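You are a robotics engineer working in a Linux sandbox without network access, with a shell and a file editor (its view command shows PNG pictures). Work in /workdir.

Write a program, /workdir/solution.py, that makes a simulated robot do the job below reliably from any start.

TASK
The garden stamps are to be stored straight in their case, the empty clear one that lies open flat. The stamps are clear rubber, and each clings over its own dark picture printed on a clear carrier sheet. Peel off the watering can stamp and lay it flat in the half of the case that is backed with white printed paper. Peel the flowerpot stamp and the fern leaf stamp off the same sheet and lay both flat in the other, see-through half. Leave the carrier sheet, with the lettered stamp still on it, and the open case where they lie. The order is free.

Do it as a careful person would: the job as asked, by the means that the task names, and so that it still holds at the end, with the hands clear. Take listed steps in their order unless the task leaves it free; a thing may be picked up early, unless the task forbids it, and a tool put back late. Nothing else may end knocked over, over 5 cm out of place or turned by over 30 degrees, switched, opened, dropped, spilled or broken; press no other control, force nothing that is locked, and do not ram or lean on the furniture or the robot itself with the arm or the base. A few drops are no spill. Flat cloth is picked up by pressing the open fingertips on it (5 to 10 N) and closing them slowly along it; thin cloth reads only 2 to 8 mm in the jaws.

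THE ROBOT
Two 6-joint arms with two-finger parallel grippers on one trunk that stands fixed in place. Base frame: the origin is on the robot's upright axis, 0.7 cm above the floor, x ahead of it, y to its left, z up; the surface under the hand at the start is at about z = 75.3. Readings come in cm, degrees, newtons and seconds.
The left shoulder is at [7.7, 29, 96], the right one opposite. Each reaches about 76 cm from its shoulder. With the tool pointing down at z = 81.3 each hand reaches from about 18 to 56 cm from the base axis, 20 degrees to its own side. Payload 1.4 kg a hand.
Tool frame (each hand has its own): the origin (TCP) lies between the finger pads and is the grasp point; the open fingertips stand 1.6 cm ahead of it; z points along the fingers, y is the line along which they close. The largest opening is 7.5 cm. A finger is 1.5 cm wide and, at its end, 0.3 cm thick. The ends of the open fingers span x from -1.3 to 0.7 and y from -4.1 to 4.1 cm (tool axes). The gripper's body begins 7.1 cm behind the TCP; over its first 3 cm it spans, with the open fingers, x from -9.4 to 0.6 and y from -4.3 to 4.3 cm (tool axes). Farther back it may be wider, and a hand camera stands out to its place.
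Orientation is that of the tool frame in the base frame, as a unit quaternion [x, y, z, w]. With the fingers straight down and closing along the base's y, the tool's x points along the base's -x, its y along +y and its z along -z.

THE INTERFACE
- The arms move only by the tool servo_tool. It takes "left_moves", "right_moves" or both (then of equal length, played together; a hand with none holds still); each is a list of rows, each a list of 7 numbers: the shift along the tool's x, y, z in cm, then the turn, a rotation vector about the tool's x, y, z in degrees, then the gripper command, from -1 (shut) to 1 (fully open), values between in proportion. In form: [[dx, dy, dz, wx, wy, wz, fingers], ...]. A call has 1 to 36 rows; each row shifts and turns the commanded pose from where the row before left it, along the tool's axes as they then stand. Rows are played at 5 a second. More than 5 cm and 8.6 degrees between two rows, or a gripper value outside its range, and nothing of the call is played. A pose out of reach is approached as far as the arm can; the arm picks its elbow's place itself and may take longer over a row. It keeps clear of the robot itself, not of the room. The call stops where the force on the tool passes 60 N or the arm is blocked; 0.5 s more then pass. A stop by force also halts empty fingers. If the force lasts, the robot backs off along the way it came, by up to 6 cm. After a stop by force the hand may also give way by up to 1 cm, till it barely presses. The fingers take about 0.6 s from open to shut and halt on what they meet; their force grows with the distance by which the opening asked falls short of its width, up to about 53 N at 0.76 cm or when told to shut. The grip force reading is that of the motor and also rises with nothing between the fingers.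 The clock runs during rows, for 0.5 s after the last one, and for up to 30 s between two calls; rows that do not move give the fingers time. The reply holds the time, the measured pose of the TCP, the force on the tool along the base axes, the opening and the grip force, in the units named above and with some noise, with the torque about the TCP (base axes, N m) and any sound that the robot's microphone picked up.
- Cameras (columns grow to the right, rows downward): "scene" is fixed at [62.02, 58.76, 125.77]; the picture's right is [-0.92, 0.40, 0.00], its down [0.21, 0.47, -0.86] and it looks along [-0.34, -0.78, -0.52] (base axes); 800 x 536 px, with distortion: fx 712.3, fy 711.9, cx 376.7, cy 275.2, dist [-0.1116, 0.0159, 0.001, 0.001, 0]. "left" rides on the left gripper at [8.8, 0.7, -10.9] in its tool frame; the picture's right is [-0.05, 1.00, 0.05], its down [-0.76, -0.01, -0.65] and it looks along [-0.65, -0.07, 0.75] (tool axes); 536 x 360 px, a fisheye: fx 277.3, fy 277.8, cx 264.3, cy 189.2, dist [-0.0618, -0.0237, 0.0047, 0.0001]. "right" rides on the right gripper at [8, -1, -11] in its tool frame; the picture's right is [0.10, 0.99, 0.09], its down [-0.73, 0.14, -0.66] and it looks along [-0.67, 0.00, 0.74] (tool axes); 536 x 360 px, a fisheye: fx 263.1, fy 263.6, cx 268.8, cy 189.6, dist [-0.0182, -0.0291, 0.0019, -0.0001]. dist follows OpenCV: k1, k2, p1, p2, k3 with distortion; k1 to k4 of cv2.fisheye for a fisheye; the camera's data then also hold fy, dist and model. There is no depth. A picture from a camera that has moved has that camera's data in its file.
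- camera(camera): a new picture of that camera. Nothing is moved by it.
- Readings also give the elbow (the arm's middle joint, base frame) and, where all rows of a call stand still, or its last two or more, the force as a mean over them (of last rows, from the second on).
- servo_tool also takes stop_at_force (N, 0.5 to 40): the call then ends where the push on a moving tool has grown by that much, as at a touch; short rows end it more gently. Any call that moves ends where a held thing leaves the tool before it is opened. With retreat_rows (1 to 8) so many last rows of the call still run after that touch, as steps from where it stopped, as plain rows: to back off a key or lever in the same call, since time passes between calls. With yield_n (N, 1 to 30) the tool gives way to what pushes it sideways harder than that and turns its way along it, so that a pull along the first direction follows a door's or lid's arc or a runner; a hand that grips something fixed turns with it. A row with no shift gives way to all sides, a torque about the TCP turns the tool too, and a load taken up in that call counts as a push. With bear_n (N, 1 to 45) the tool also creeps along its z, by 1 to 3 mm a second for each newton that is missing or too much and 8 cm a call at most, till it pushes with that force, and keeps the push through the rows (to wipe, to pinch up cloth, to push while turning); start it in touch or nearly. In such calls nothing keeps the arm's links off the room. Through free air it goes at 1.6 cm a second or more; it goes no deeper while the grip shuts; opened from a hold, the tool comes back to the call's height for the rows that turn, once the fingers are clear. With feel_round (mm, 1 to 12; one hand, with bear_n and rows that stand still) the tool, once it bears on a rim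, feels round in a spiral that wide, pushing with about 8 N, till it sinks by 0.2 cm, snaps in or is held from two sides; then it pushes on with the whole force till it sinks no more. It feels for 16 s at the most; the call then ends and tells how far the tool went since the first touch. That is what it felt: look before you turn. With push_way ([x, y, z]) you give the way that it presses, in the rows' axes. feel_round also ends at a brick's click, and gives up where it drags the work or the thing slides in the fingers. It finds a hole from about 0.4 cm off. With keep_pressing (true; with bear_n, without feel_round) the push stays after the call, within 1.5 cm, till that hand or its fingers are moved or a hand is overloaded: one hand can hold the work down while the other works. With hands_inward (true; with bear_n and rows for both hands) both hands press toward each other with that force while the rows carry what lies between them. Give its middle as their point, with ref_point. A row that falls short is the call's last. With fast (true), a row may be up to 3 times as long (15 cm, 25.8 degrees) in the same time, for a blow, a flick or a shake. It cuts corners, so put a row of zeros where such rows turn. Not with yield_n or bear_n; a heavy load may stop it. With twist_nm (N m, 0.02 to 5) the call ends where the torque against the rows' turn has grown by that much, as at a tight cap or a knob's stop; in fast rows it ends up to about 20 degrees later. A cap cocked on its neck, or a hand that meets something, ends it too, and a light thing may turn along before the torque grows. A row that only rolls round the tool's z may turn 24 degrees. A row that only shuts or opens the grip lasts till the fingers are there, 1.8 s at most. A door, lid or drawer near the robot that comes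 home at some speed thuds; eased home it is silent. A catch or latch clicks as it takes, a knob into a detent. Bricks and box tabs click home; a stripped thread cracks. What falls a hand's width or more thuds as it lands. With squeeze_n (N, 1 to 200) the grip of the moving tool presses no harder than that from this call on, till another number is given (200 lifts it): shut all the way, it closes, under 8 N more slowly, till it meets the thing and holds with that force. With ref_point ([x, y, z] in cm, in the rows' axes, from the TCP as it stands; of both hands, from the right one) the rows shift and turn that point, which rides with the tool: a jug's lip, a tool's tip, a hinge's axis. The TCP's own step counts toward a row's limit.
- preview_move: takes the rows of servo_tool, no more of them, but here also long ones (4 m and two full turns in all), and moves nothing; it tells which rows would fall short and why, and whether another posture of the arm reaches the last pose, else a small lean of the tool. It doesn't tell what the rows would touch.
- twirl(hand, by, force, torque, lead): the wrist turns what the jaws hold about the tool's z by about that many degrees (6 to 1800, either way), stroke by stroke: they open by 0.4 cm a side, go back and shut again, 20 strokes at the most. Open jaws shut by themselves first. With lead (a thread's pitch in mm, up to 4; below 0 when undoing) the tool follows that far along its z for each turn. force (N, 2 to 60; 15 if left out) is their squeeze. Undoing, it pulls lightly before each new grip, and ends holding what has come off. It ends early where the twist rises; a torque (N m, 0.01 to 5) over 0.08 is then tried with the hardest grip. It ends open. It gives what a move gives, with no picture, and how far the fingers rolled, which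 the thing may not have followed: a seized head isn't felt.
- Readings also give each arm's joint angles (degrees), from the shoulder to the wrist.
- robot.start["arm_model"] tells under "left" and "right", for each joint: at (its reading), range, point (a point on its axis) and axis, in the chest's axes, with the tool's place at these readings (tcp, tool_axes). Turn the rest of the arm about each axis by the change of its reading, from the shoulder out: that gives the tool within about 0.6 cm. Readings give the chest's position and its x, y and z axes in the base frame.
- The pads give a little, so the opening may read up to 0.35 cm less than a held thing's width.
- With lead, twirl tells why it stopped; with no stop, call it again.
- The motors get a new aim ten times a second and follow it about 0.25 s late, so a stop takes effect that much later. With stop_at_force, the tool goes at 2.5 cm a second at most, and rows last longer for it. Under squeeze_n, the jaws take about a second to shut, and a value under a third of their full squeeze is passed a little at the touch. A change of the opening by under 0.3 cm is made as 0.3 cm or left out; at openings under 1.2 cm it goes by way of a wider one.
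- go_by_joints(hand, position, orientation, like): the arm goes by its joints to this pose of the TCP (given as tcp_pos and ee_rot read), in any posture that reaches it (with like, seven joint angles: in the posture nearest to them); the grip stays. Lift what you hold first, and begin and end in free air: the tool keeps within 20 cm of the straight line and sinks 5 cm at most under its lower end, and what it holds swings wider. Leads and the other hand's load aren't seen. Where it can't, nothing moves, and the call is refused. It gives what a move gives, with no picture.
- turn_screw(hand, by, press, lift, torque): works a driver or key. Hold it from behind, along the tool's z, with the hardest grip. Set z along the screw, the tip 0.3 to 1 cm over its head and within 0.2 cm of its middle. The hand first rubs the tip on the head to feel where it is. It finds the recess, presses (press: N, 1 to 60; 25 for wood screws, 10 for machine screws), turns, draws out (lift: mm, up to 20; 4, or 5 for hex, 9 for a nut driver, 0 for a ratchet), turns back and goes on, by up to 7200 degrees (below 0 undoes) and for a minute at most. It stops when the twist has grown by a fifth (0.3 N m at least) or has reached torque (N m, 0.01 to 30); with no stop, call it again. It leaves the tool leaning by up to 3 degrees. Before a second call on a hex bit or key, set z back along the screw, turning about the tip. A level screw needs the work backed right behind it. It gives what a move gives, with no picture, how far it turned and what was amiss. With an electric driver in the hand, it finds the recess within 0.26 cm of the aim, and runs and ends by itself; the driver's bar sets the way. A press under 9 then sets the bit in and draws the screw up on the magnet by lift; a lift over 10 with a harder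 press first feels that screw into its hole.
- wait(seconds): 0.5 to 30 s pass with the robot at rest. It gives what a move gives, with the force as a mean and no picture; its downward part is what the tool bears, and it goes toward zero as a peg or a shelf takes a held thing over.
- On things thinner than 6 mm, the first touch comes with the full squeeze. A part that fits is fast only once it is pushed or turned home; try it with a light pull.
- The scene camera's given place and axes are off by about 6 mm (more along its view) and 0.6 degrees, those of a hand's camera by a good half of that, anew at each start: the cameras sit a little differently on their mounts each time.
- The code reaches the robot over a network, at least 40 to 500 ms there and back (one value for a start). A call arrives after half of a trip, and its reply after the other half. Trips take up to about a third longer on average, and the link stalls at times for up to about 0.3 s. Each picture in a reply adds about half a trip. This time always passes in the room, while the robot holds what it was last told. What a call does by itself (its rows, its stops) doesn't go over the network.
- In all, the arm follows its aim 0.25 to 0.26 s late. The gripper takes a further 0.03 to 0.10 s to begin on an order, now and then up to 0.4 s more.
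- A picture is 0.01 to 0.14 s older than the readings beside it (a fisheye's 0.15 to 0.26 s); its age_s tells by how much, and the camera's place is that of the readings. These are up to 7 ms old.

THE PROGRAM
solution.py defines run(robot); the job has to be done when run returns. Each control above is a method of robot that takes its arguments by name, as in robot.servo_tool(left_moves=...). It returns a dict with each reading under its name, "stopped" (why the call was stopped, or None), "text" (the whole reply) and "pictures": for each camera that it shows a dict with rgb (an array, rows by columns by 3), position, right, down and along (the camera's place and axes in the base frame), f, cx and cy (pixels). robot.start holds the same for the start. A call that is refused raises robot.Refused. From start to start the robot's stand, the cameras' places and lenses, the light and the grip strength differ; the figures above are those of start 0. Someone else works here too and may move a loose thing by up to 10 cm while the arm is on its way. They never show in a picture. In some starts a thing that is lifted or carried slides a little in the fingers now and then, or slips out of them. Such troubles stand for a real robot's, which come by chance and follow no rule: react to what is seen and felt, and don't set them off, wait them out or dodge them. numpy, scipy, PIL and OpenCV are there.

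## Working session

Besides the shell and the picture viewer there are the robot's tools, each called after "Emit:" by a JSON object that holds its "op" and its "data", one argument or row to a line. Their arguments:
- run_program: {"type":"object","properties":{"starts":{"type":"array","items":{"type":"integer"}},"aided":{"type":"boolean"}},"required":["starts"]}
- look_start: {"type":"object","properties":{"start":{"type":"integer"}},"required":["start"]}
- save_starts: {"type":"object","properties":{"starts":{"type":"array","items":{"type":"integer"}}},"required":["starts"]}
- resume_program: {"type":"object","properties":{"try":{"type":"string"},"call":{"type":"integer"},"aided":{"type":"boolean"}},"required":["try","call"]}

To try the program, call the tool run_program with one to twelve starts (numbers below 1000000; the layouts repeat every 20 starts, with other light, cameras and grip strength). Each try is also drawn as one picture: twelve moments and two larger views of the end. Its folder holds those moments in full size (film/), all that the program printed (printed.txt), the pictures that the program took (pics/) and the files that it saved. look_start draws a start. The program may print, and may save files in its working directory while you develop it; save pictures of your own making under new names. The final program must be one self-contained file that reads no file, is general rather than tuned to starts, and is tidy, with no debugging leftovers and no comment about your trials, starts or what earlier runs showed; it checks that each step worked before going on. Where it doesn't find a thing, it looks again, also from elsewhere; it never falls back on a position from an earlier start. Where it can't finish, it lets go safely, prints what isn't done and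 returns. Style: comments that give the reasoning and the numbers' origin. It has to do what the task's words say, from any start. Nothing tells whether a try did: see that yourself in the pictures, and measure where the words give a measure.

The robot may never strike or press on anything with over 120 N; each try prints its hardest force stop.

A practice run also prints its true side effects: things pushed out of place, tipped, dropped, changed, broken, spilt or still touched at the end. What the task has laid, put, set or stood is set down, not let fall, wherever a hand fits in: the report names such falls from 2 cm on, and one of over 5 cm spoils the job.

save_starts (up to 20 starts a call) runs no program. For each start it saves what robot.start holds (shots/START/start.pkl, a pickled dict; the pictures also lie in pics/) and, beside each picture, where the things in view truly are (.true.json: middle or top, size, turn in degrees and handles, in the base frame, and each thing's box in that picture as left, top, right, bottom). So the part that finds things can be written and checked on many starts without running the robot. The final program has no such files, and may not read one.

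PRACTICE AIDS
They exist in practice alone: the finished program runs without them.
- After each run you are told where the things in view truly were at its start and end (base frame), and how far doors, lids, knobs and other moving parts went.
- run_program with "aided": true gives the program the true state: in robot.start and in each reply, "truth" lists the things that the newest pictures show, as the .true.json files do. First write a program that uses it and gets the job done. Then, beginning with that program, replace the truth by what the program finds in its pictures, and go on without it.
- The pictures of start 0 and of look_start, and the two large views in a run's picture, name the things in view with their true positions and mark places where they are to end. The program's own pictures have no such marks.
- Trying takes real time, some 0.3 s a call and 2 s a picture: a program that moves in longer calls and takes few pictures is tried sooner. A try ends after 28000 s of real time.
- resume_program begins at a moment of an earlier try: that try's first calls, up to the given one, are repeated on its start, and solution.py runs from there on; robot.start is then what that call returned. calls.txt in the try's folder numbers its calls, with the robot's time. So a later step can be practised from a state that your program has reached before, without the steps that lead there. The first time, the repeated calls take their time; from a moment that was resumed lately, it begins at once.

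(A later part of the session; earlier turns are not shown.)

Emit:
{"op": "run_program", "data": {
  "starts": [0,8,7],
  "aided": true
}}

```text
start 0: the program ran to its end; ended at 139 s after 77 calls; force stops 0; side effects: none; picture: runs/015_start0/film.png
truly, at the start (base frame, cm): watering can stamp middle [56.4, 7.4, 75.7], turned 3.0 degrees; garden stamp case cover tray top [38.6, 8.5, 75.6], turned -87.0 degrees; flowerpot stamp middle [55.0, -3.5, 75.7], turned 3.0 degrees; garden stamp case base tray top [39.3, -6.4, 75.6], turned -87.0 degrees; fern stamp middle [59.1, -1.8, 75.7], turned 3.0 degrees; garden stamp case middle [39.3, -6.5, 75.7], turned -87.0 degrees; garden stamp case spine middle [38.9, 1.1, 75.4], turned to 90.0 degrees (shut 0.0, open 90.0); garden stamp case lid middle [38.6, 9.1, 75.6], turned to 90.0 degrees (shut 0.0, open 90.0); garden stamp case sleeve middle [38.6, 8.7, 75.4], turned to -0.0 degrees (shut 0.0, open 5.0); watering can stamp sheet middle [56.9, 2.4, 75.5], turned 3.0 degrees; thank-you stamp middle [56.9, 3.0, 75.7], turned 3.0 degrees; cardstock sheet middle [60.8, 27.6, 75.4], its own corners [[51.8, 34.1, 75.4], [51.7, 21.4, 75.4], [69.8, 21.2, 75.4], [69.9, 33.9, 75.4]], 100% lying open; tea stamp case spine middle [75.8, -22.8, 76.7], turned to -0.0 degrees (shut 0.0, open 90.0); desk mat middle [74.2, 3.2, 75.4], turned -87.0 degrees; tea stamp case sleeve middle [76.1, -29.4, 77.4], turned to -0.0 degrees (shut 0.0, open 5.0); tea stamp case lid middle [76.2, -29.9, 77.2], turned to -0.0 degrees (shut 0.0, open 90.0)
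truly, at the end (base frame, cm): watering can stamp middle [55.3, 6.1, 75.7], turned 2.0 degrees; garden stamp case cover tray top [38.6, 8.5, 75.6], turned -87.0 degrees; flowerpot stamp middle [53.8, -4.8, 75.7], turned 2.0 degrees; garden stamp case base tray top [39.3, -6.4, 75.6], turned -87.0 degrees; fern stamp middle [39.8, -5.4, 75.8], turned 4.0 degrees; garden stamp case middle [39.3, -6.5, 75.7], turned -87.0 degrees; garden stamp case spine middle [38.9, 1.1, 75.4], turned to 90.0 degrees (shut 0.0, open 90.0); garden stamp case sleeve middle [38.6, 8.7, 75.4], turned to -0.0 degrees (shut 0.0, open 5.0); garden stamp case lid middle [38.6, 9.1, 75.6], turned to 90.0 degrees (shut 0.0, open 90.0); watering can stamp sheet middle [55.8, 1.1, 75.6], turned 2.0 degrees; thank-you stamp middle [55.7, 1.7, 75.7], turned 2.0 degrees; cardstock sheet middle [60.8, 27.6, 75.4], its own corners [[51.8, 34.1, 75.4], [51.7, 21.4, 75.4], [69.8, 21.2, 75.4], [69.9, 33.9, 75.4]], 100% lying open; desk mat middle [73.0, 1.8, 75.4], turned -88.0 degrees; cardstock sheet middle [60.6, 43.1, 75.4], its own corners [[51.1, 48.8, 75.4], [52.1, 36.1, 75.4], [70.1, 37.5, 75.4], [69.1, 50.2, 75.4]], 100% lying open; moth stamp middle [78.7, -4.4, 75.7], turned -89.0 degrees; tea stamp case spine middle [75.8, -23.0, 76.7], turned to -0.0 degrees (shut 0.0, open 90.0)
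truly, parts that move: garden stamp case spine turns from 0 (shut) to 90 (open) degrees: 90 at the start, 90 to 90 on the way, 90 at the end; garden stamp case lid turns from 0 (shut) to 90 (open) degrees: 90 at the start, 90 to 90 on the way, 90 at the end; garden stamp case sleeve turns from 0 (shut) to 5 (open) degrees: -0 at the start, -0 to -0 on the way, -0 at the end; tea stamp case spine turns from 0 (shut) to 90 (open) degrees: -0 at the start, -0 to -0 on the way, -0 at the end; tea stamp case sleeve turns from 0 (shut) to 5 (open) degrees: -0 at the start, -0 to -0 on the way, -0 at the end; tea stamp case lid turns from 0 (shut) to 90 (open) degrees: -0 at the start, -0 to -0 on the way, -0 at the end

start 8: the program ran to its end; ended at 208 s after 112 calls; force stops 0; side effects: none; picture: runs/015_start8/film.png
truly, at the start (base frame, cm): watering can stamp middle [44.1, 6.1, 75.8], turned 1.0 degrees; garden stamp case cover tray top [26.4, 7.8, 75.8], turned -89.0 degrees; flowerpot stamp middle [42.4, -4.7, 75.8], turned 1.0 degrees; garden stamp case base tray top [26.6, -7.1, 75.8], turned -89.0 degrees; fern stamp middle [46.6, -3.3, 75.8], turned 1.0 degrees; garden stamp case lid middle [26.4, 8.4, 75.7], turned to 90.0 degrees (shut 0.0, open 90.0); garden stamp case sleeve middle [26.4, 7.9, 75.5], turned to -0.0 degrees (shut 0.0, open 5.0); garden stamp case middle [26.6, -7.3, 75.8], turned -89.0 degrees; garden stamp case spine middle [26.5, 0.4, 75.6], turned to 90.0 degrees (shut 0.0, open 90.0); thank-you stamp middle [44.5, 1.7, 75.8], turned 1.0 degrees; watering can stamp sheet middle [44.5, 1.1, 75.7], turned 1.0 degrees; tea stamp case spine middle [62.6, -24.7, 76.8], turned to -0.0 degrees (shut 0.0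, open 90.0); tea stamp case sleeve middle [62.7, -31.4, 77.5], turned to -0.0 degrees (shut 0.0, open 5.0); tea stamp case lid middle [62.7, -31.8, 77.3], turned to -0.0 degrees (shut 0.0, open 90.0); cardstock sheet middle [49.1, 26.2, 75.5], its own corners [[40.3, 32.9, 75.5], [39.8, 20.2, 75.5], [57.9, 19.5, 75.5], [58.4, 32.1, 75.5]], 100% lying open; tea stamp case middle [62.7, -31.5, 76.4], turned -89.0 degrees
truly, at the end (base frame, cm): watering can stamp middle [45.3, 6.8, 75.9], turned 0.0 degrees; garden stamp case cover tray top [26.4, 7.8, 75.8], turned -89.0 degrees; flowerpot stamp middle [43.4, -4.0, 75.9], turned 0.0 degrees; garden stamp case base tray top [26.6, -7.1, 75.8], turned -89.0 degrees; fern stamp middle [47.6, -2.6, 76.0], turned 0.0 degrees; watering can stamp sheet middle [45.6, 1.8, 75.7], turned 0.0 degrees; thank-you stamp middle [45.6, 2.4, 75.9], turned 0.0 degrees; desk mat middle [62.8, 1.9, 75.6], turned -90.0 degrees; cardstock sheet middle [49.1, 26.2, 75.5], its own corners [[40.3, 32.9, 75.5], [39.8, 20.2, 75.5], [57.9, 19.5, 75.5], [58.4, 32.1, 75.5]], 100% lying open; garden stamp case spine middle [26.5, 0.4, 75.6], turned to 90.0 degrees (shut 0.0, open 90.0); garden stamp case middle [26.6, -7.3, 75.8], turned -89.0 degrees; moth stamp middle [68.2, -4.4, 75.8], turned -92.0 degrees; garden stamp case sleeve middle [26.4, 7.9, 75.5], turned to -0.0 degrees (shut 0.0, open 5.0); garden stamp case lid middle [26.4, 8.4, 75.7], turned to 90.0 degrees (shut 0.0, open 90.0); cardstock sheet middle [49.4, 41.7, 75.5], its own corners [[40.1, 47.6, 75.5], [40.7, 34.9, 75.5], [58.8, 35.8, 75.5], [58.2, 48.4, 75.5]], 100% lying open; best-wishes stamp middle [72.9, -4.5, 75.8], turned -92.0 degrees
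truly, parts that move: garden stamp case lid turns from 0 (shut) to 90 (open) degrees: 90 at the start, 90 to 90 on the way, 90 at the end; garden stamp case sleeve turns from 0 (shut) to 5 (open) degrees: -0 at the start, -0 to -0 on the way, -0 at the end; garden stamp case spine turns from 0 (shut) to 90 (open) degrees: 90 at the start, 90 to 90 on the way, 90 at the end; tea stamp case spine turns from 0 (shut) to 90 (open) degrees: -0 at the start, -0 to -0 on the way, -0 at the end; tea stamp case sleeve turns from 0 (shut) to 5 (open) degrees: -0 at the start, -0 to -0 on the way, -0 at the end; tea stamp case lid turns from 0 (shut) to 90 (open) degrees: -0 at the start, -0 to -0 on the way, -0 at the end

start 7: the program ran to its end; ended at 138 s after 89 calls; force stops 0; side effects: none; picture: runs/015_start7/film.png
truly, at the start (base frame, cm): watering can stamp middle [50.1, -3.1, 77.3], turned 0.0 degrees; garden stamp case cover tray top [32.4, -1.3, 77.2], turned -90.0 degrees; flowerpot stamp middle [48.3, -13.9, 77.3], turned 0.0 degrees; garden stamp case base tray top [32.5, -16.2, 77.2], turned -90.0 degrees; fern stamp middle [52.5, -12.5, 77.3], turned 0.0 degrees; garden stamp case lid middle [32.4, -0.7, 77.2], turned to 90.0 degrees (shut 0.0, open 90.0); garden stamp case sleeve middle [32.4, -1.2, 77.0], turned to -0.0 degrees (shut 0.0, open 5.0); garden stamp case spine middle [32.5, -8.7, 77.1], turned to 90.0 degrees (shut 0.0, open 90.0); garden stamp case middle [32.5, -16.3, 77.3], turned -90.0 degrees; thank-you stamp middle [50.5, -7.5, 77.3], turned 0.0 degrees; watering can stamp sheet middle [50.5, -8.1, 77.2], turned 0.0 degrees; cardstock sheet middle [55.3, 16.9, 77.0], its own corners [[46.6, 23.7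, 77.0], [46.0, 11.0, 77.0], [64.1, 10.2, 77.0], [64.7, 22.8, 77.0]], 100% lying open; cardstock sheet middle [55.7, 32.4, 77.0], its own corners [[46.4, 38.4, 77.0], [46.9, 25.7, 77.0], [65.0, 26.5, 77.0], [64.5, 39.1, 77.0]], 100% lying open
truly, at the end (base frame, cm): watering can stamp middle [51.8, -2.5, 77.3], turned 0.0 degrees; garden stamp case cover tray top [32.4, -1.3, 77.2], turned -90.0 degrees; flowerpot stamp middle [49.9, -13.3, 77.3], turned 0.0 degrees; garden stamp case base tray top [32.5, -16.2, 77.2], turned -90.0 degrees; fern stamp middle [35.5, -13.6, 77.4], turned 0.0 degrees; garden stamp case middle [32.5, -16.3, 77.3], turned -90.0 degrees; garden stamp case spine middle [32.5, -8.7, 77.1], turned to 90.0 degrees (shut 0.0, open 90.0); garden stamp case sleeve middle [32.4, -1.2, 77.0], turned to -0.0 degrees (shut 0.0, open 5.0); garden stamp case lid middle [32.4, -0.7, 77.2], turned to 90.0 degrees (shut 0.0, open 90.0); watering can stamp sheet middle [52.1, -7.5, 77.2], turned 0.0 degrees; thank-you stamp middle [52.1, -6.9, 77.3], turned 0.0 degrees; cardstock sheet middle [55.7, 32.4, 77.0], its own corners [[46.4, 38.4, 77.0], [46.9, 25.7, 77.0], [65.0, 26.5, 77.0], [64.5, 39.1, 77.0]], 100% lying open; cardstock sheet middle [55.3, 16.9, 77.0], its own corners [[46.6, 23.7, 77.0], [46.0, 11.0, 77.0], [64.1, 10.2, 77.0], [64.7, 22.8, 77.0]], 100% lying open; desk mat middle [69.4, -7.4, 77.0], turned -90.0 degrees; tea stamp case spine middle [68.4, -34.0, 78.3], turned to -0.0 degrees (shut 0.0, open 90.0); tea stamp case sleeve middle [68.4, -40.7, 79.0], turned to -0.0 degrees (shut 0.0, open 5.0)
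truly, parts that move: garden stamp case lid turns from 0 (shut) to 90 (open) degrees: 90 at the start, 90 to 90 on the way, 90 at the end; garden stamp case sleeve turns from 0 (shut) to 5 (open) degrees: -0 at the start, -0 to -0 on the way, -0 at the end; garden stamp case spine turns from 0 (shut) to 90 (open) degrees: 90 at the start, 90 to 90 on the way, 90 at the end; tea stamp case spine turns from 0 (shut) to 90 (open) degrees: -0 at the start, -0 to -0 on the way, -0 at the end; tea stamp case sleeve turns from 0 (shut) to 5 (open) degrees: -0 at the start, -0 to -0 on the way, -0 at the end; tea stamp case lid turns from 0 (shut) to 90 (open) degrees: -0 at the start, -0 to -0 on the way, -0 at the end
```

```bash
cd /workdir && cat runs/015_start{0,8,7}/brief.txt | sed 's/ e[-0-9.,]* / /; s/ M[-0-9.,]* / /' | awk '/^land/{printf "%s ",$0;next}1'; grep -h calib runs/015_start{0,8,7}/say.txt runs/011_start8/say.txt| tr '\n' ' '
```

```text
k 0
land [-1.34 -1.79] == fern diag 4.83/9 > 4.83/16 4 0 z0.71 a22,50,1 F-2,0,1 w4.03,0 st2.1,-4.4 t0 top0.4 sh-2.0,-1.4 STOP
land [-0.02 -0.04] == fern mixed 5.38/14 > 5.13/16 333333 5 z-0.47 a10,38,-0 F0,0,12 w5.08,17 st2.0,-4.4 t0 top0.3 sh0.2,0.1
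land [-0.03 -0.13] == fern slow 5.87/13 > 5.5/26 35 1 z0.57 a-1,37,0 F-0,-0,-0 w4.99,0 st2.1,-3.9 t3 top1.5 sh0.1,-0.3 STOP
CARRY .1 w4.99,1 st-15.6,-6.0 t26 top2.7 sh0.1,-0.3
k 1
land [-0.43  0.05] == fern mixed 5.07/0 4.77/0 4.47/0 4.1/2  z0.01 a10,37,-0 F-0,0,1 w4.1,2 st2.0,-4.4 t0 top0.3 sh0.1,0.0
land [-0.4   0.04] == fern diag 4.84/8 > 4.79/15 434343 5 z-0.50 a20,38,1 F-2,-2,12 w4.76,16 st2.0,-4.4 t0 top0.3 sh0.0,0.0
land [-0.52  0.16] == fern slow 5.75/5 > 5.47/41 3333333 6 z1.45 a-1,41,3 F0,1,0 w4.98,0 st2.1,-4.4 t0 top0.3 sh0.5,0.4 STOP
land [-0.34 -0.02] == fern slow12 5.68/6 5.52/15 > 5.52/15 3333 3 z0.85 a-0,39,1 F0,-0,0 w4.91,0 st2.1,-4.4 t0 top0.3 sh0.0,0.0 STOP
land [-0.45  0.01] == fern quick 5.66/2 5.52/15 > 5.46/52 36 1 z1.85 a-1,41,3 F1,-1,0 w4.79,0 st2.0,-4.4 t1 top0.6 sh0.5,0.3 STOP
k 2
land [-0.15 -0.05] == fern slow 5.65/4 5.51/17 > 5.45/57 33344569 7 z0.72 a-0,39,0 F-3,-2,-5 w5.45,57 st2.1,-4.4 t1 top0.9 sh0.5,0.2
land [-0.18  0.01] == fern quick 5.74/5 5.51/17 > 5.45/58 35 1 z0.41 a-0,39,0 F-0,-1,-5 w5.45,58 st2.1,-4.3 t0 top0.5 sh0.3,0.1
land [-0.04  0.11] == fern slow12 5.71/3 5.51/18 > 5.51/12 33334464 7 z2.82 a-0,45,2 F-0,-0,-0 w4.78,1 st4.1,-3.7 t4 top4.4 sh0.7,0.3 STOP
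CARRY ,0.0 w4.7,1 st-15.8,-6.1 t30 top3.1 sh0.7,0.3
calib [ 0.24  0.44 -0.38] 0.066 calib [ 0.75 -0.07 -0.53] 0.06 calib [-0.52  0.22  0.55] 0.066 calib [ 0.15  0.27 -0.01] 0.085 calib [ 0.17  0.05 -0.24] 0.153 calib [ 0.08 -0.15 -0.66] 0.055 calib [-0.52  0.22  0.54] 0.066 calib [ 0.15  0.27 -0.01] 0.076 
```

```bash
cd /workdir && ls dev runs | head -150 && wc -l dev/*.py
```

```text
dev:
base.py
cams.py
e1.py
e2.py
fing.py
fx.pkl
geo.py
h1.py
kin.py
lay.py
m.png
m2.png
mont.py
ref0.npy
ref1.npy
ref2.npy
t1.pkl
t1.py
t2.py
t3.py
t4.py
t5.py
t6.py
t7.py
tpl0.py
tpl1.py
tpl2.py
v1.py

runs:
002_start8
003_start8
004_start11
004_start15
004_start19
004_start25
004_start28
004_start5
005_start8
006_start8
007_start8
008_start8
009_start2
009_start8
010_start5
010_start8
011_start5
011_start8
012_start17
012_start4
012_start9
013_start17
013_start4
013_start9
014_start0
014_start7
014_start8
015_start0
015_start7
015_start8
   42 dev/base.py
   10 dev/cams.py
   28 dev/e1.py
   97 dev/e2.py
   47 dev/fing.py
   38 dev/geo.py
  198 dev/h1.py
   46 dev/kin.py
   12 dev/lay.py
   14 dev/mont.py
   17 dev/t1.py
   21 dev/t2.py
   16 dev/t3.py
   15 dev/t4.py
   22 dev/t5.py
   19 dev/t6.py
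   19 dev/t7.py
   25 dev/tpl0.py
   51 dev/tpl1.py
   30 dev/tpl2.py
  172 dev/v1.py
  939 total
```

```bash
cd /workdir && cat dev/v1.py dev/h1.py
```

```text
import cv2
import numpy as np
from scipy.optimize import least_squares
from scipy.spatial.transform import Rotation

def turn(vector):
    return Rotation.from_rotvec(vector, degrees=True).as_matrix()
def turn_vector(matrix):
    return Rotation.from_matrix(matrix).as_rotvec(degrees=True)
def pose(position=(0, 0, 0), rotation=np.eye(3)):
    result = np.eye(4)
    result[:3, :3], result[:3, 3] = rotation, position
    return result
def apply(frame, points):
    return np.asarray(points) @ frame[:3, :3].T + frame[:3, 3]
inv = np.linalg.inv
def blur(image, sigma):
    return cv2.GaussianBlur(np.float32(image), (0, 0), sigma)
def grid(half_x, half_y, step):
    nx, ny = round(half_x / step), round(half_y / step)
    x, y = np.mgrid[-nx:nx + 1, -ny:ny + 1] * step
    return np.dstack([x, y, 0 * x])

def box(x, y, half_x, half_y):
    return np.maximum(abs(x) - half_x, abs(y) - half_y)
def oval(x, y, long, short, degrees):
    c, s = np.cos(np.radians(degrees)), np.sin(np.radians(degrees))
    return (np.hypot((x * c + y * s) / long, (y * c - x * s) / short) - 1) * short
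def stroke(x, y, x0, y0, x1, y1, radius):
    dx, dy = x1 - x0, y1 - y0
    t = np.clip(((x - x0) * dx + (y - y0) * dy) / (dx * dx + dy * dy), 0, 1)
    return np.hypot(x - x0 - t * dx, y - y0 - t * dy) - radius
def pot_print(x, y):
    return np.minimum(box(x, y + 0.32, 1.12 + 0.17 * y, 1.03), box(x, y - 1.09, 1.44, 0.29))
def fern_print(x, y):
    leaves = [oval(abs(x) - 0.49, y + 1.83 - 0.7 * i, 0.525, 0.245, 35) for i in range(6)]
    return np.min(leaves + [oval(x, y - 2.1, 0.53, 0.25, 90)], axis=0)
def can_print(x, y):
    heart = oval(abs(x) - 0.12, y - 0.03, 0.58, 0.36, 44)
    body = np.max([box(x, y, 1.44, 1.53), 0.04 - abs(y + 1.06), 0.04 - abs(y - 0.99), -heart], axis=0)
    handle = np.maximum(abs(np.hypot(x + 1.4, y - 0.1) - 0.885) - 0.107, x + 1.44)
    spout = stroke(x, y, 1.18, -0.92, 3.25, 1.36, 0.19)
    return np.min([body, handle, spout, oval(x - 3.25, y - 1.36, 0.52, 0.22, -41)], axis=0)
PRINTS = {'pot': (pot_print, (-2.2, -5.83)), 'fern': (fern_print, (2.05, -4.43)), 'can': (can_print, (-0.9, 5.0))}
STEP = 0.025
def sheet_layers():
    g = grid(6.5, 10.5, STEP); x, y = g[..., 0], g[..., 1]
    shapes = [f(x - c[0], y - c[1]) for f, c in PRINTS.values()]
    edge = abs(box(x, y, 4.6, 8.8))
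    shade = sum(-0.85 * (d < 0) for d in shapes) + 0.25 * (edge < 0.05)
    zone = np.zeros(x.shape, np.uint8)
    zone[edge < 0.3] = 4
    for i, d in enumerate(shapes):
        zone[cv2.dilate(np.uint8(d < 0), np.ones((49, 49))) > 0] = i + 1
    known = (box(x, y, 4.9, 9.1) < 0) & (box(x, y - 0.6, 3.1, 1.1) > 0)
    return blur(shade, 1.5), zone, np.uint8(known)
SHADE, ZONE, KNOWN = sheet_layers()

NIB = np.array([0.6, 0.0, 1.6])
class View:
    ray_cache = {}
    def __init__(self, picture):
        self.picture = picture
        self.rgb = np.float32(picture['rgb'])
        self.grey = self.rgb.mean(axis=2)
        axes = np.array([picture['right'], picture['down'], picture['along']]).T
        self.pose = pose(picture['position'], Rotation.from_matrix(axes).as_matrix())
        self.fisheye = picture['model'] == 'fisheye'
        self.dist = np.float64(picture['dist'])
        self.focal = np.array([picture['f'], picture['fy']]); self.centre = np.array([picture['cx'], picture['cy']])
        key = (*self.focal, *self.centre)
        if key not in View.ray_cache:
            rows, cols = self.grey.shape
            uv = (np.dstack(np.meshgrid(np.arange(cols), np.arange(rows))) - self.centre) / self.focal
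            undo = cv2.fisheye.undistortPoints if self.fisheye else cv2.undistortPoints
            flat = undo(uv.reshape(-1, 1, 2), np.eye(3), self.dist).reshape(rows, cols, 2)
            View.ray_cache[key] = np.float32(np.dstack([flat, np.ones((rows, cols))]))
        self.rays = View.ray_cache[key]
        self.free = np.ones(self.grey.shape, np.uint8)
        if self.fisheye:
            rows, cols = self.grey.shape
            self.free = cv2.circle(0 * self.free, tuple(int(c) for c in self.centre), cols // 2 - 15, 1, -1)
    def pixels(self, points, camera):
        x, y, z = np.moveaxis(apply(inv(camera), points), -1, 0)
        k = self.dist
        r = np.hypot(x, y) + 1e-9
        angle = np.arctan2(r, z)
        if self.fisheye:
            a = np.minimum(angle, 1.3)
            s = a * np.polyval([*k[::-1], 1], a * a) / r
            u, v = x * s, y * s
        else:
            s = np.tan(np.minimum(angle, 0.9)) / r
            x, y = x * s, y * s
            r2 = x * x + y * y
            s = np.polyval([k[4], k[1], k[0], 1], r2)
            u = x * s + 2 * k[2] * x * y + k[3] * (r2 + 2 * x * x)
            v = y * s + 2 * k[3] * x * y + k[2] * (r2 + 2 * y * y)
        return np.stack([u, v], axis=-1) * self.focal + self.centre
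    def sample(self, image, points, camera):
        return cv2.remap(image, np.float32(self.pixels(points, camera)), None, cv2.INTER_LINEAR)
    def hide(self, corners, camera):
        corners = np.asarray(corners, float)
        pts = (corners[:, None] + corners[None]).reshape(-1, 3) / 2
        cv2.fillConvexPoly(self.free, cv2.convexHull(np.int32(self.pixels(pts, camera))), 0)

def finger_blocks(width, margin):
    # sections: z, x near, x far, thickness  (from the nib)
    S = [(margin, 0, -1.2, 0.25), (-2.4, 0, -2.6, 0.6), (-6.5, 0, -6.5, 2.4), (-8.7, 0, -10, 2.4)]
    for side in (1, -1):
        for pair in zip(S, S[1:]):
            yield [(x, side * (width / 2 + y), z) for z, a, b, t in pair for x in (a + margin, b - margin) for y in (-margin, t + margin)]
    yield [(x, y, z) for x in (0.3, -10.5) for y in (-5, 5) for z in (-8, -12)]

def fit_sheet(view, camera, scales=(6, 3, 1.2), lean_weight=0.0):
    """camera: pose in sheet frame"""
    log = np.log(view.grey + 4)
    start = camera
    for sigma in scales:
        outline = view.pixels(grid(5.5, 9.9, 1.1).reshape(-1, 3), camera)
        (u0, v0), (u1, v1) = np.maximum(outline.min(axis=0), 0).astype(int), np.maximum(outline.max(axis=0), 0).astype(int)
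        window = np.s_[v0:v1, u0:u1]
        if min(log[window].shape) < 12: return camera, 0.0, None
        for it in range(8):
            rays = view.rays[window] @ np.float32(camera[:3, :3].T)
            hits = np.float32(camera[:3, 3]) + rays * np.float32(camera[2, 3] / np.maximum(-rays[..., 2:], 0.02))
            at = hits[..., 1::-1] / np.float32(STEP) + np.float32(SHADE.shape[::-1]) // 2
            valid = cv2.remap(KNOWN, at, None, cv2.INTER_NEAREST) * view.free[window]
            zone = cv2.remap(ZONE, at, None, cv2.INTER_NEAREST) * valid
            near, wide = blur(valid, sigma) + 1e-4, blur(valid, 3 * sigma) + 1e-4
            def band(image): return blur(image * valid, sigma) / near - blur(image * valid, 3 * sigma) / wide
            model = band(blur(cv2.remap(SHADE, at, None, cv2.INTER_LINEAR), 0.7))
            use = (zone > 0) & ((zone < 4) | (sigma < 2))
            if use.sum() < 300: return camera, 0.0, None
            seen, drawn, z, P = band(log[window])[use], model[use], zone[use], np.float64(hits[use])
            gain = np.clip(np.bincount(z, seen * drawn) / (np.bincount(z, drawn * drawn) + 1e-6), 0.3, 2)[z]
            slope = np.stack(np.gradient(model)[::-1], axis=-1)[use] * gain[:, None]
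            here = view.pixels(P, camera)
            J = np.stack([((here - view.pixels(P, pose(d[:3], turn(d[3:])) @ camera)) * slope).sum(axis=1) / 0.01 for d in 0.01 * np.eye(6)], axis=1)
            r = seen - gain * drawn
            w = 1 / (1 + (r / (0.04 if sigma < 2 else 0.1)) ** 2) / (4 * np.pi * sigma ** 2 * max(np.mean(r * r), 0.02 ** 2))
            prior = np.diag([0.1, 0.1, 0.1, lean_weight + 0.05, lean_weight + 0.05, 0.01])
            off = camera @ inv(start)
            H = J.T @ (J * w[:, None]) + prior
            d = np.linalg.solve(H, J.T @ (w * r) - prior @ np.r_[off[:3, 3], turn_vector(off[:3, :3])])
            camera = pose(d[:3], turn(d[3:])) @ camera
            if abs(d * [5, 5, 5, 1, 1, 1]).max() < 0.02 * sigma ** 2: break
    k = z < 4
    match = float(seen[k] @ (gain * drawn)[k] / (np.linalg.norm(seen[k]) * np.linalg.norm((gain * drawn)[k]) + 1e-9))
    return camera, match, np.linalg.inv(H)

def search_sheet(view, camera, reach, yaws, scales=(1,)):
    """camera: pose in a level frame on the desk. returns candidates (score, camera in sheet frame)"""
    step = 0.25; found = []
    g = grid(reach + 8, reach + 8, step); t = grid(8.5, 8.5, step)
    soft = blur(SHADE, 10)
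    for scale in scales:
        cam = camera.copy(); cam[2, 3] *= scale
        top = np.log(view.sample(blur(view.grey, 1), g, cam) + 4)
        valid = view.sample(np.float32(view.free), g, cam) > 0.99
        dark = top - cv2.morphologyEx(top, cv2.MORPH_CLOSE, np.ones((15, 15)))
        dark = blur(np.maximum(dark, -0.9) * valid, 1)
        for yaw in yaws:
            p = t @ turn([0, 0, yaw])
            at = np.float32(p[..., 1::-1] / STEP + np.array(SHADE.shape[::-1]) // 2)
            m = np.float32(box(p[..., 0], p[..., 1], 4.4, 8.2) < 0) * cv2.remap(KNOWN, at, None, cv2.INTER_NEAREST)
            T = cv2.remap(soft, at, None, cv2.INTER_LINEAR); T = (T - (T * m).sum() / m.sum()) * m
            s1, s2 = cv2.filter2D(dark, -1, m), cv2.filter2D(dark * dark, -1, m)
            score = cv2.filter2D(dark, -1, T) / np.sqrt((s2 - s1 * s1 / m.sum() + 0.003 * m.sum()) * (T * T).sum())
            i = np.unravel_index(score.argmax(), score.shape)
            found.append((float(score[i]), inv(pose(g[i], turn([0, 0, yaw]))) @ cam))
    return sorted(found, key=lambda f: -f[0])

DOWN = np.diag([-1.0, 1.0, -1.0])
def stance(yaw, lean, roll=0):
    return turn([0, 0, yaw]) @ turn([roll, 0, 0]) @ turn([0, -lean, 0]) @ DOWN

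def finger_shift(view, mount, width):
    def silhouette(shift, side, pixels):
        wedge = [(x, side * (width / 2 + y), z) for z, xs, ys in ((0, (0, -1.08), (0.035, 0.3)), (-2.4, (0.06, -3.3), (0.035, 0.69))) for x in xs for y in ys]
        corners = view.pixels(wedge, pose(shift) @ mount)
        hull = corners[cv2.convexHull(np.float32(corners), returnPoints=False)[:, 0]]
        sides = np.roll(hull, -1, axis=0) - hull
        normals = sides[:, ::-1] * [1, -1] / np.linalg.norm(sides, axis=1)[:, None]
        outside = (pixels @ normals.T - (hull * normals).sum(axis=1)).max(axis=-1)
        return cv2.GaussianBlur(np.clip(0.5 - outside, 0, 1), (0, 0), 0.9)
    tips = np.array([[0, width / 2, 0], [0, -width / 2, 0]])
    seen, patches = view.pixels(tips, mount), []
    for side, tip in zip((1, -1), seen):
        u, v = np.int32(tip.round())
        pixels = np.dstack(np.meshgrid(np.arange(u - 16, u + 17), np.arange(v - 8, v + 22)))
        score = cv2.matchTemplate(view.grey[v - 33:v + 47, u - 41:u + 42], np.float32(-silhouette(np.zeros(3), side, pixels)), cv2.TM_CCOEFF_NORMED)
        offset = np.array(cv2.minMaxLoc(score)[3]) - 25
        tip += offset
        patches.append((side, pixels + offset))
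    def misfit(shift):
        errors = []
        for side, pixels in patches:
            grey = view.grey[pixels[..., 1], pixels[..., 0]].ravel()
            inside = silhouette(shift, side, pixels).ravel()
            terms = np.c_[inside, 1 - inside, (1 - inside)[:, None] * (pixels - pixels.mean(axis=(0, 1))).reshape(-1, 2)]
            levels = np.linalg.lstsq(terms, grey, rcond=None)[0]
            errors.append((terms @ levels - grey) / max(levels[1] - levels[0], 1))
        return np.concatenate(errors)
    rough = least_squares(lambda s: (view.pixels(tips, pose(s) @ mount) - seen).ravel(), np.zeros(3)).x
    fit = least_squares(misfit, rough, loss='soft_l1', f_scale=0.1, max_nfev=20)
    return fit.x, float(fit.fun.std())

class Arm:
    JOINTS = [0, 1, 3, 4, 5, 6]
    def __init__(self, start, side):
        model = start['arm_model'][side]
        chest = pose(start['chest position'], np.array(start['chest axes']).T)
        self.zero = np.array(model['at'])[self.JOINTS]
        self.low, self.high = np.array(model['range'])[self.JOINTS].T
        self.points = apply(chest, model['point'])[self.JOINTS]
        self.axes = np.array(model['axis'])[self.JOINTS] @ chest[:3, :3].T
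        self.nib = chest @ pose(model['tcp'], np.array(model['tool_axes']).T) @ pose(NIB)
    def forward(self, angles):
        frame, points, axes = np.eye(4), [], []
        for point, axis, rotation in zip(self.points, self.axes, turn(self.axes * (angles - self.zero)[:, None])):
            points.append(apply(frame, point)); axes.append(frame[:3, :3] @ axis)
            frame = frame @ pose(point - rotation @ point, rotation)
        nib = frame @ self.nib
        return nib, np.vstack([np.cross(axes, nib[:3, 3] - points).T, np.transpose(axes)])
    def solve(self, target):
        angles = np.array([30.0, 50, 70, 40, 90, 0])
        weight = np.array([1, 1, 1, 20, 20, 20])
        for _ in range(30):
            nib, jacobian = self.forward(angles)
            error = weight * np.r_[target[:3, 3] - nib[:3, 3], np.radians(turn_vector(target[:3, :3] @ nib[:3, :3].T))]
            if np.linalg.norm(error) < 0.005:
                return angles
            j = jacobian * weight[:, None]
            step = np.degrees(np.linalg.solve(j.T @ j + 0.2 * np.eye(6), j.T @ error))
            angles = np.clip(angles + step * min(1, 25 / abs(step).max()), self.low, self.high)
        return None
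    def reaches(self, target, elbow=30):
        q = self.solve(target)
        return q is not None and q[2] > elbow and (q > self.low + 3).all() and (q < self.high - 3).all()

import pickle
LOG = []
_f = open('say.txt', 'w')
np.set_printoptions(precision=2, suppress=True, linewidth=220)
def say(*a): print(*a, file=_f, flush=True)
TRUTH = {}
NCALL = [0]
def note(r):
    NCALL[0] += 1
    for t in r.get('truth') or []: TRUTH[t['name']] = t
    return r
def tr(*names):
    N = {'sheet': 'watering can stamp sheet', 'pot': 'flowerpot stamp', 'fern': 'fern stamp', 'can': 'watering can stamp', 'ty': 'thank-you stamp'}
    say('       ', *[f"{n} {TRUTH[N[n]]['centre']} y{TRUTH[N[n]].get('yaw')} t{TRUTH[N[n]].get('tilt')} {TRUTH[N[n]].get('foot_top_z')};" for n in names if N[n] in TRUTH])
def angles_of(R):
    a = Rotation.from_matrix(R @ DOWN).as_euler('ZXY', degrees=True); return np.array([a[0], -a[2], a[1]]).round(1)

class Hand:
    def __init__(self, robot, side):
        self.robot, self.side = robot, side
        self.arm = Arm(robot.start, side)
        self.take(robot.start)
        self.aim = self.read.copy()
        self.mount = inv(self.read) @ View(robot.start['pictures'][side]).pose
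        self.given_mount = self.mount.copy()
        self.opening = 7.5
        self.shift, self.twist = np.zeros(3), np.eye(3)
    def take(self, reply):
        s = self.side; self.reply = reply
        self.read = pose(reply[s + '_tcp_pos'], Rotation.from_quat(reply[s + '_ee_rot']).as_matrix()) @ pose(NIB)
        self.width = reply[s + '_gripper_width']
    @property
    def nib(self):
        return pose(self.read[:3, 3] + self.shift, self.read[:3, :3] @ self.twist)
    def as_read(self, target):
        return pose(target[:3, 3] - self.shift, target[:3, :3] @ self.twist.T)
    def send(self, aim=None, opening=None, step=2.5, degrees=6, rest=0, tag='', **options):
        aim = self.aim if aim is None else aim
        if opening is not None: self.opening = opening
        grip = float(np.clip(self.opening / 3.75 - 1, -1, 1))
        way, swing = aim[:3, 3] - self.aim[:3, 3], turn_vector(self.aim[:3, :3].T @ aim[:3, :3])
        n = int(np.clip(np.ceil(max(np.linalg.norm(way) / step, np.linalg.norm(swing) / degrees)), 1, 36 - rest))
        path = [pose(self.aim[:3, 3] + way * i / n, self.aim[:3, :3] @ turn(swing * i / n)) @ pose(-NIB) for i in range(n + 1)]
        steps = [inv(a) @ b for a, b in zip(path, path[1:])]
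        rows = [[*s[:3, 3].tolist(), *turn_vector(s[:3, :3]).tolist(), grip] for s in steps] + [[0] * 6 + [grip]] * rest
        if not self.arm.reaches(aim, 20): say('UNREACHABLE')
        r = note(self.robot.servo_tool(**{self.side + '_moves': rows}, **options))
        self.aim = aim.copy(); s = self.side
        for h in Hand.both:
            h.take(r)
            if 'commanded pose is now' in (r['stopped'] or ''): h.aim = h.read.copy()
        rel = inv(self.sheet) @ self.nib
        say(f"{NCALL[0]:3d} {s[0]} {tag} {rel[:3,3]}{angles_of(rel[:3,:3])} e{self.read[:3,3]-aim[:3,3]} F{r[s+'_force']} g{self.width},{r[s+'_grip_force']}", r['stopped'] or '', r.get('sound', ''))
        LOG.append(('move', s, tag, aim, {k: v for k, v in r.items() if k != 'pictures'}))
        return r
    def go(self, target, **k): return self.send(self.as_read(target), **k)
    def nudge(self, way=(0, 0, 0), swing=(0, 0, 0), **k):
        return self.send(pose(self.aim[:3, 3] + way, turn(swing) @ self.aim[:3, :3]), **k)
    def view(self):
        p = note(self.robot.camera(camera=self.side))['pictures'][self.side]
        v = View(p)
        self.read = v.pose @ inv(self.given_mount)
        for b in finger_blocks(self.width, 0.25): v.hide(b, self.mount)
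        LOG.append(('pic', self.side, p, self.mount, self.width, dict(TRUTH)))
        return v
    def sight(self, calibrate=False, search=False):
        v = self.view()
        if calibrate:
            x, e = finger_shift(v, self.mount, self.width); say('calib', x, round(e, 3)); self.mount = pose(x) @ self.mount
        cam = inv(self.sheet) @ self.nib @ self.mount
        if search or calibrate: cam = search_sheet(v, cam, 5, (-6, 0, 6), (.9, 1, 1.1))[0][1]
        cam, m, C = fit_sheet(v, cam)
        nib = self.sheet @ cam @ inv(self.mount); rel = inv(self.sheet) @ nib
        say(f"{NCALL[0]:3d} {self.side[0]} SEE {m:.2f} {rel[:3,3]}{angles_of(rel[:3,:3])} change", nib[:3, 3] - self.nib[:3, 3], turn_vector(nib[:3, :3] @ self.nib[:3, :3].T))
        if m > 0.7: self.shift, self.twist = nib[:3, 3] - self.read[:3, 3], self.read[:3, :3].T @ nib[:3, :3]
    def land(self, target, press=1.0):
        for _ in range(14):
            e = target[:3, 3] - self.nib[:3, 3]
            w = turn_vector(target[:3, :3] @ self.nib[:3, :3].T)
            if e[2] > -0.25: break
            self.nudge([0.8 * e[0], 0.8 * e[1], -np.clip(-e[2] / 2.5, 0.3, 1.2)], 0.5 * w, step=0.5, tag='down')
            if self.read[2, 3] - self.aim[2, 3] > 1.8: break
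        self.nudge([0, 0, -0.25 - press], step=0.3, tag='press')
def begin(robot):
    note(robot.start); NCALL[0] = 0
    t = TRUTH['watering can stamp sheet']; Hand.sheet = pose(t['centre'], turn([0, 0, t['yaw']]))
    Hand.both = Hand(robot, 'left'), Hand(robot, 'right')
    return *Hand.both, Hand.sheet
def end(): pickle.dump(LOG, open('log.pkl', 'wb'))

NM = {'sheet': 'watering can stamp sheet', 'pot': 'flowerpot stamp', 'fern': 'fern stamp', 'can': 'watering can stamp'}
_g = open('brief.txt', 'w')
def brief(*a): print(*a, file=_g, flush=True)
def st(H, name, tag=''):
    rel = inv(H.sheet) @ H.nib; t = TRUTH[NM[name]]; sh = TRUTH[NM['sheet']]; r = H.reply; s = H.side; z0 = H.sheet[2, 3]
    c = turn([0, 0, -sh['yaw']]) @ (np.array(t['centre']) - sh['centre']); a = angles_of(rel[:3, :3])
    brief(f"{NCALL[0]} {tag} z{rel[2,3]:.2f} a{a[0]:.0f},{a[1]:.0f},{a[2]:.0f} e{H.read[2,3]-H.aim[2,3]:.1f} F{r[s+'_force'][2]:.0f} w{H.width},{r[s+'_grip_force']:.0f} st({c[0]:.1f},{c[1]:.1f}) y{t['yaw']-sh['yaw']:.0f} t{t['tilt']} {t['foot_top_z'][0]-z0:.1f}-{t['foot_top_z'][1]-z0:.1f} sh{sh['foot_top_z'][1]-z0:.1f}", 'STOP' if r['stopped'] else '')
    return t['foot_top_z'][0] - sh['foot_top_z'][1] > 0.15
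def setup(robot):
    L,R,S=begin(robot)
    R.go(pose([32,-28,92],stance(0,0)))
    L.go(S@pose([3,1,6],stance(0,14)),rest=2); L.sight(calibrate=True)
    L.go(pose([36,25,88],stance(0,10)))
    R.go(S@pose([3,-1,6],stance(0,14)),rest=2); R.sight(calibrate=True)
    R.go(S@pose([-3,-16,8],stance(0,10)))
    return L,R,S
def hold(H,T):
    H.go(pose([0,0,3.5])@T,opening=0,rest=2,squeeze_n=10); H.sight(); H.land(T,1.5)
def repress(H): H.nudge([0,0,min(0,H.read[2,3]-H.aim[2,3]-2)],step=.4)
def trial(H,O,name,x,y,yaw,lean,w,sq,steps,label,pre=()):
    brief('==',name,label,'lean',lean,'sq',sq)
    T=H.sheet@pose([x,y,0],stance(yaw,lean)); repress(O)
    H.go(pose([0,0,3])@T,opening=min(7.5,w+1.4),rest=2); H.sight()
    H.land(T,.8)
    H.send(opening=w-.8,rest=10,squeeze_n=sq); st(H,name,'close')
    for up,sw in pre: H.nudge([0,0,up],sw,step=.15,degrees=1); st(H,name,'pre')
    H.nudge([0,0,1.5],step=.3); st(H,name)
    for up,sw in steps:
        r=H.nudge([0,0,up],sw,step=.15,degrees=1,rest=20 if 'slow' in label else 0); ok=st(H,name)
        if ok or r['stopped'] or H.nib[2,3]-H.sheet[2,3]>1.5: break
    H.view()
    return ok
def away(H,name,dest,w):
    D=pose(apply(H.sheet,dest),stance(0,angles_of(H.nib[:3,:3])[1]))
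    H.nudge([0,0,2],step=.5); st(H,name,'lift'); H.view()
    H.go(pose([0,0,3])@D,tag='carry'); st(H,name,'carry')
    H.land(D,.5); st(H,name,'land'); H.view()
    H.send(opening=w+1,rest=4); st(H,name,'open'); H.view()
    H.go(pose([0,0,4])@D,step=1); st(H,name,'leave'); H.view()
```

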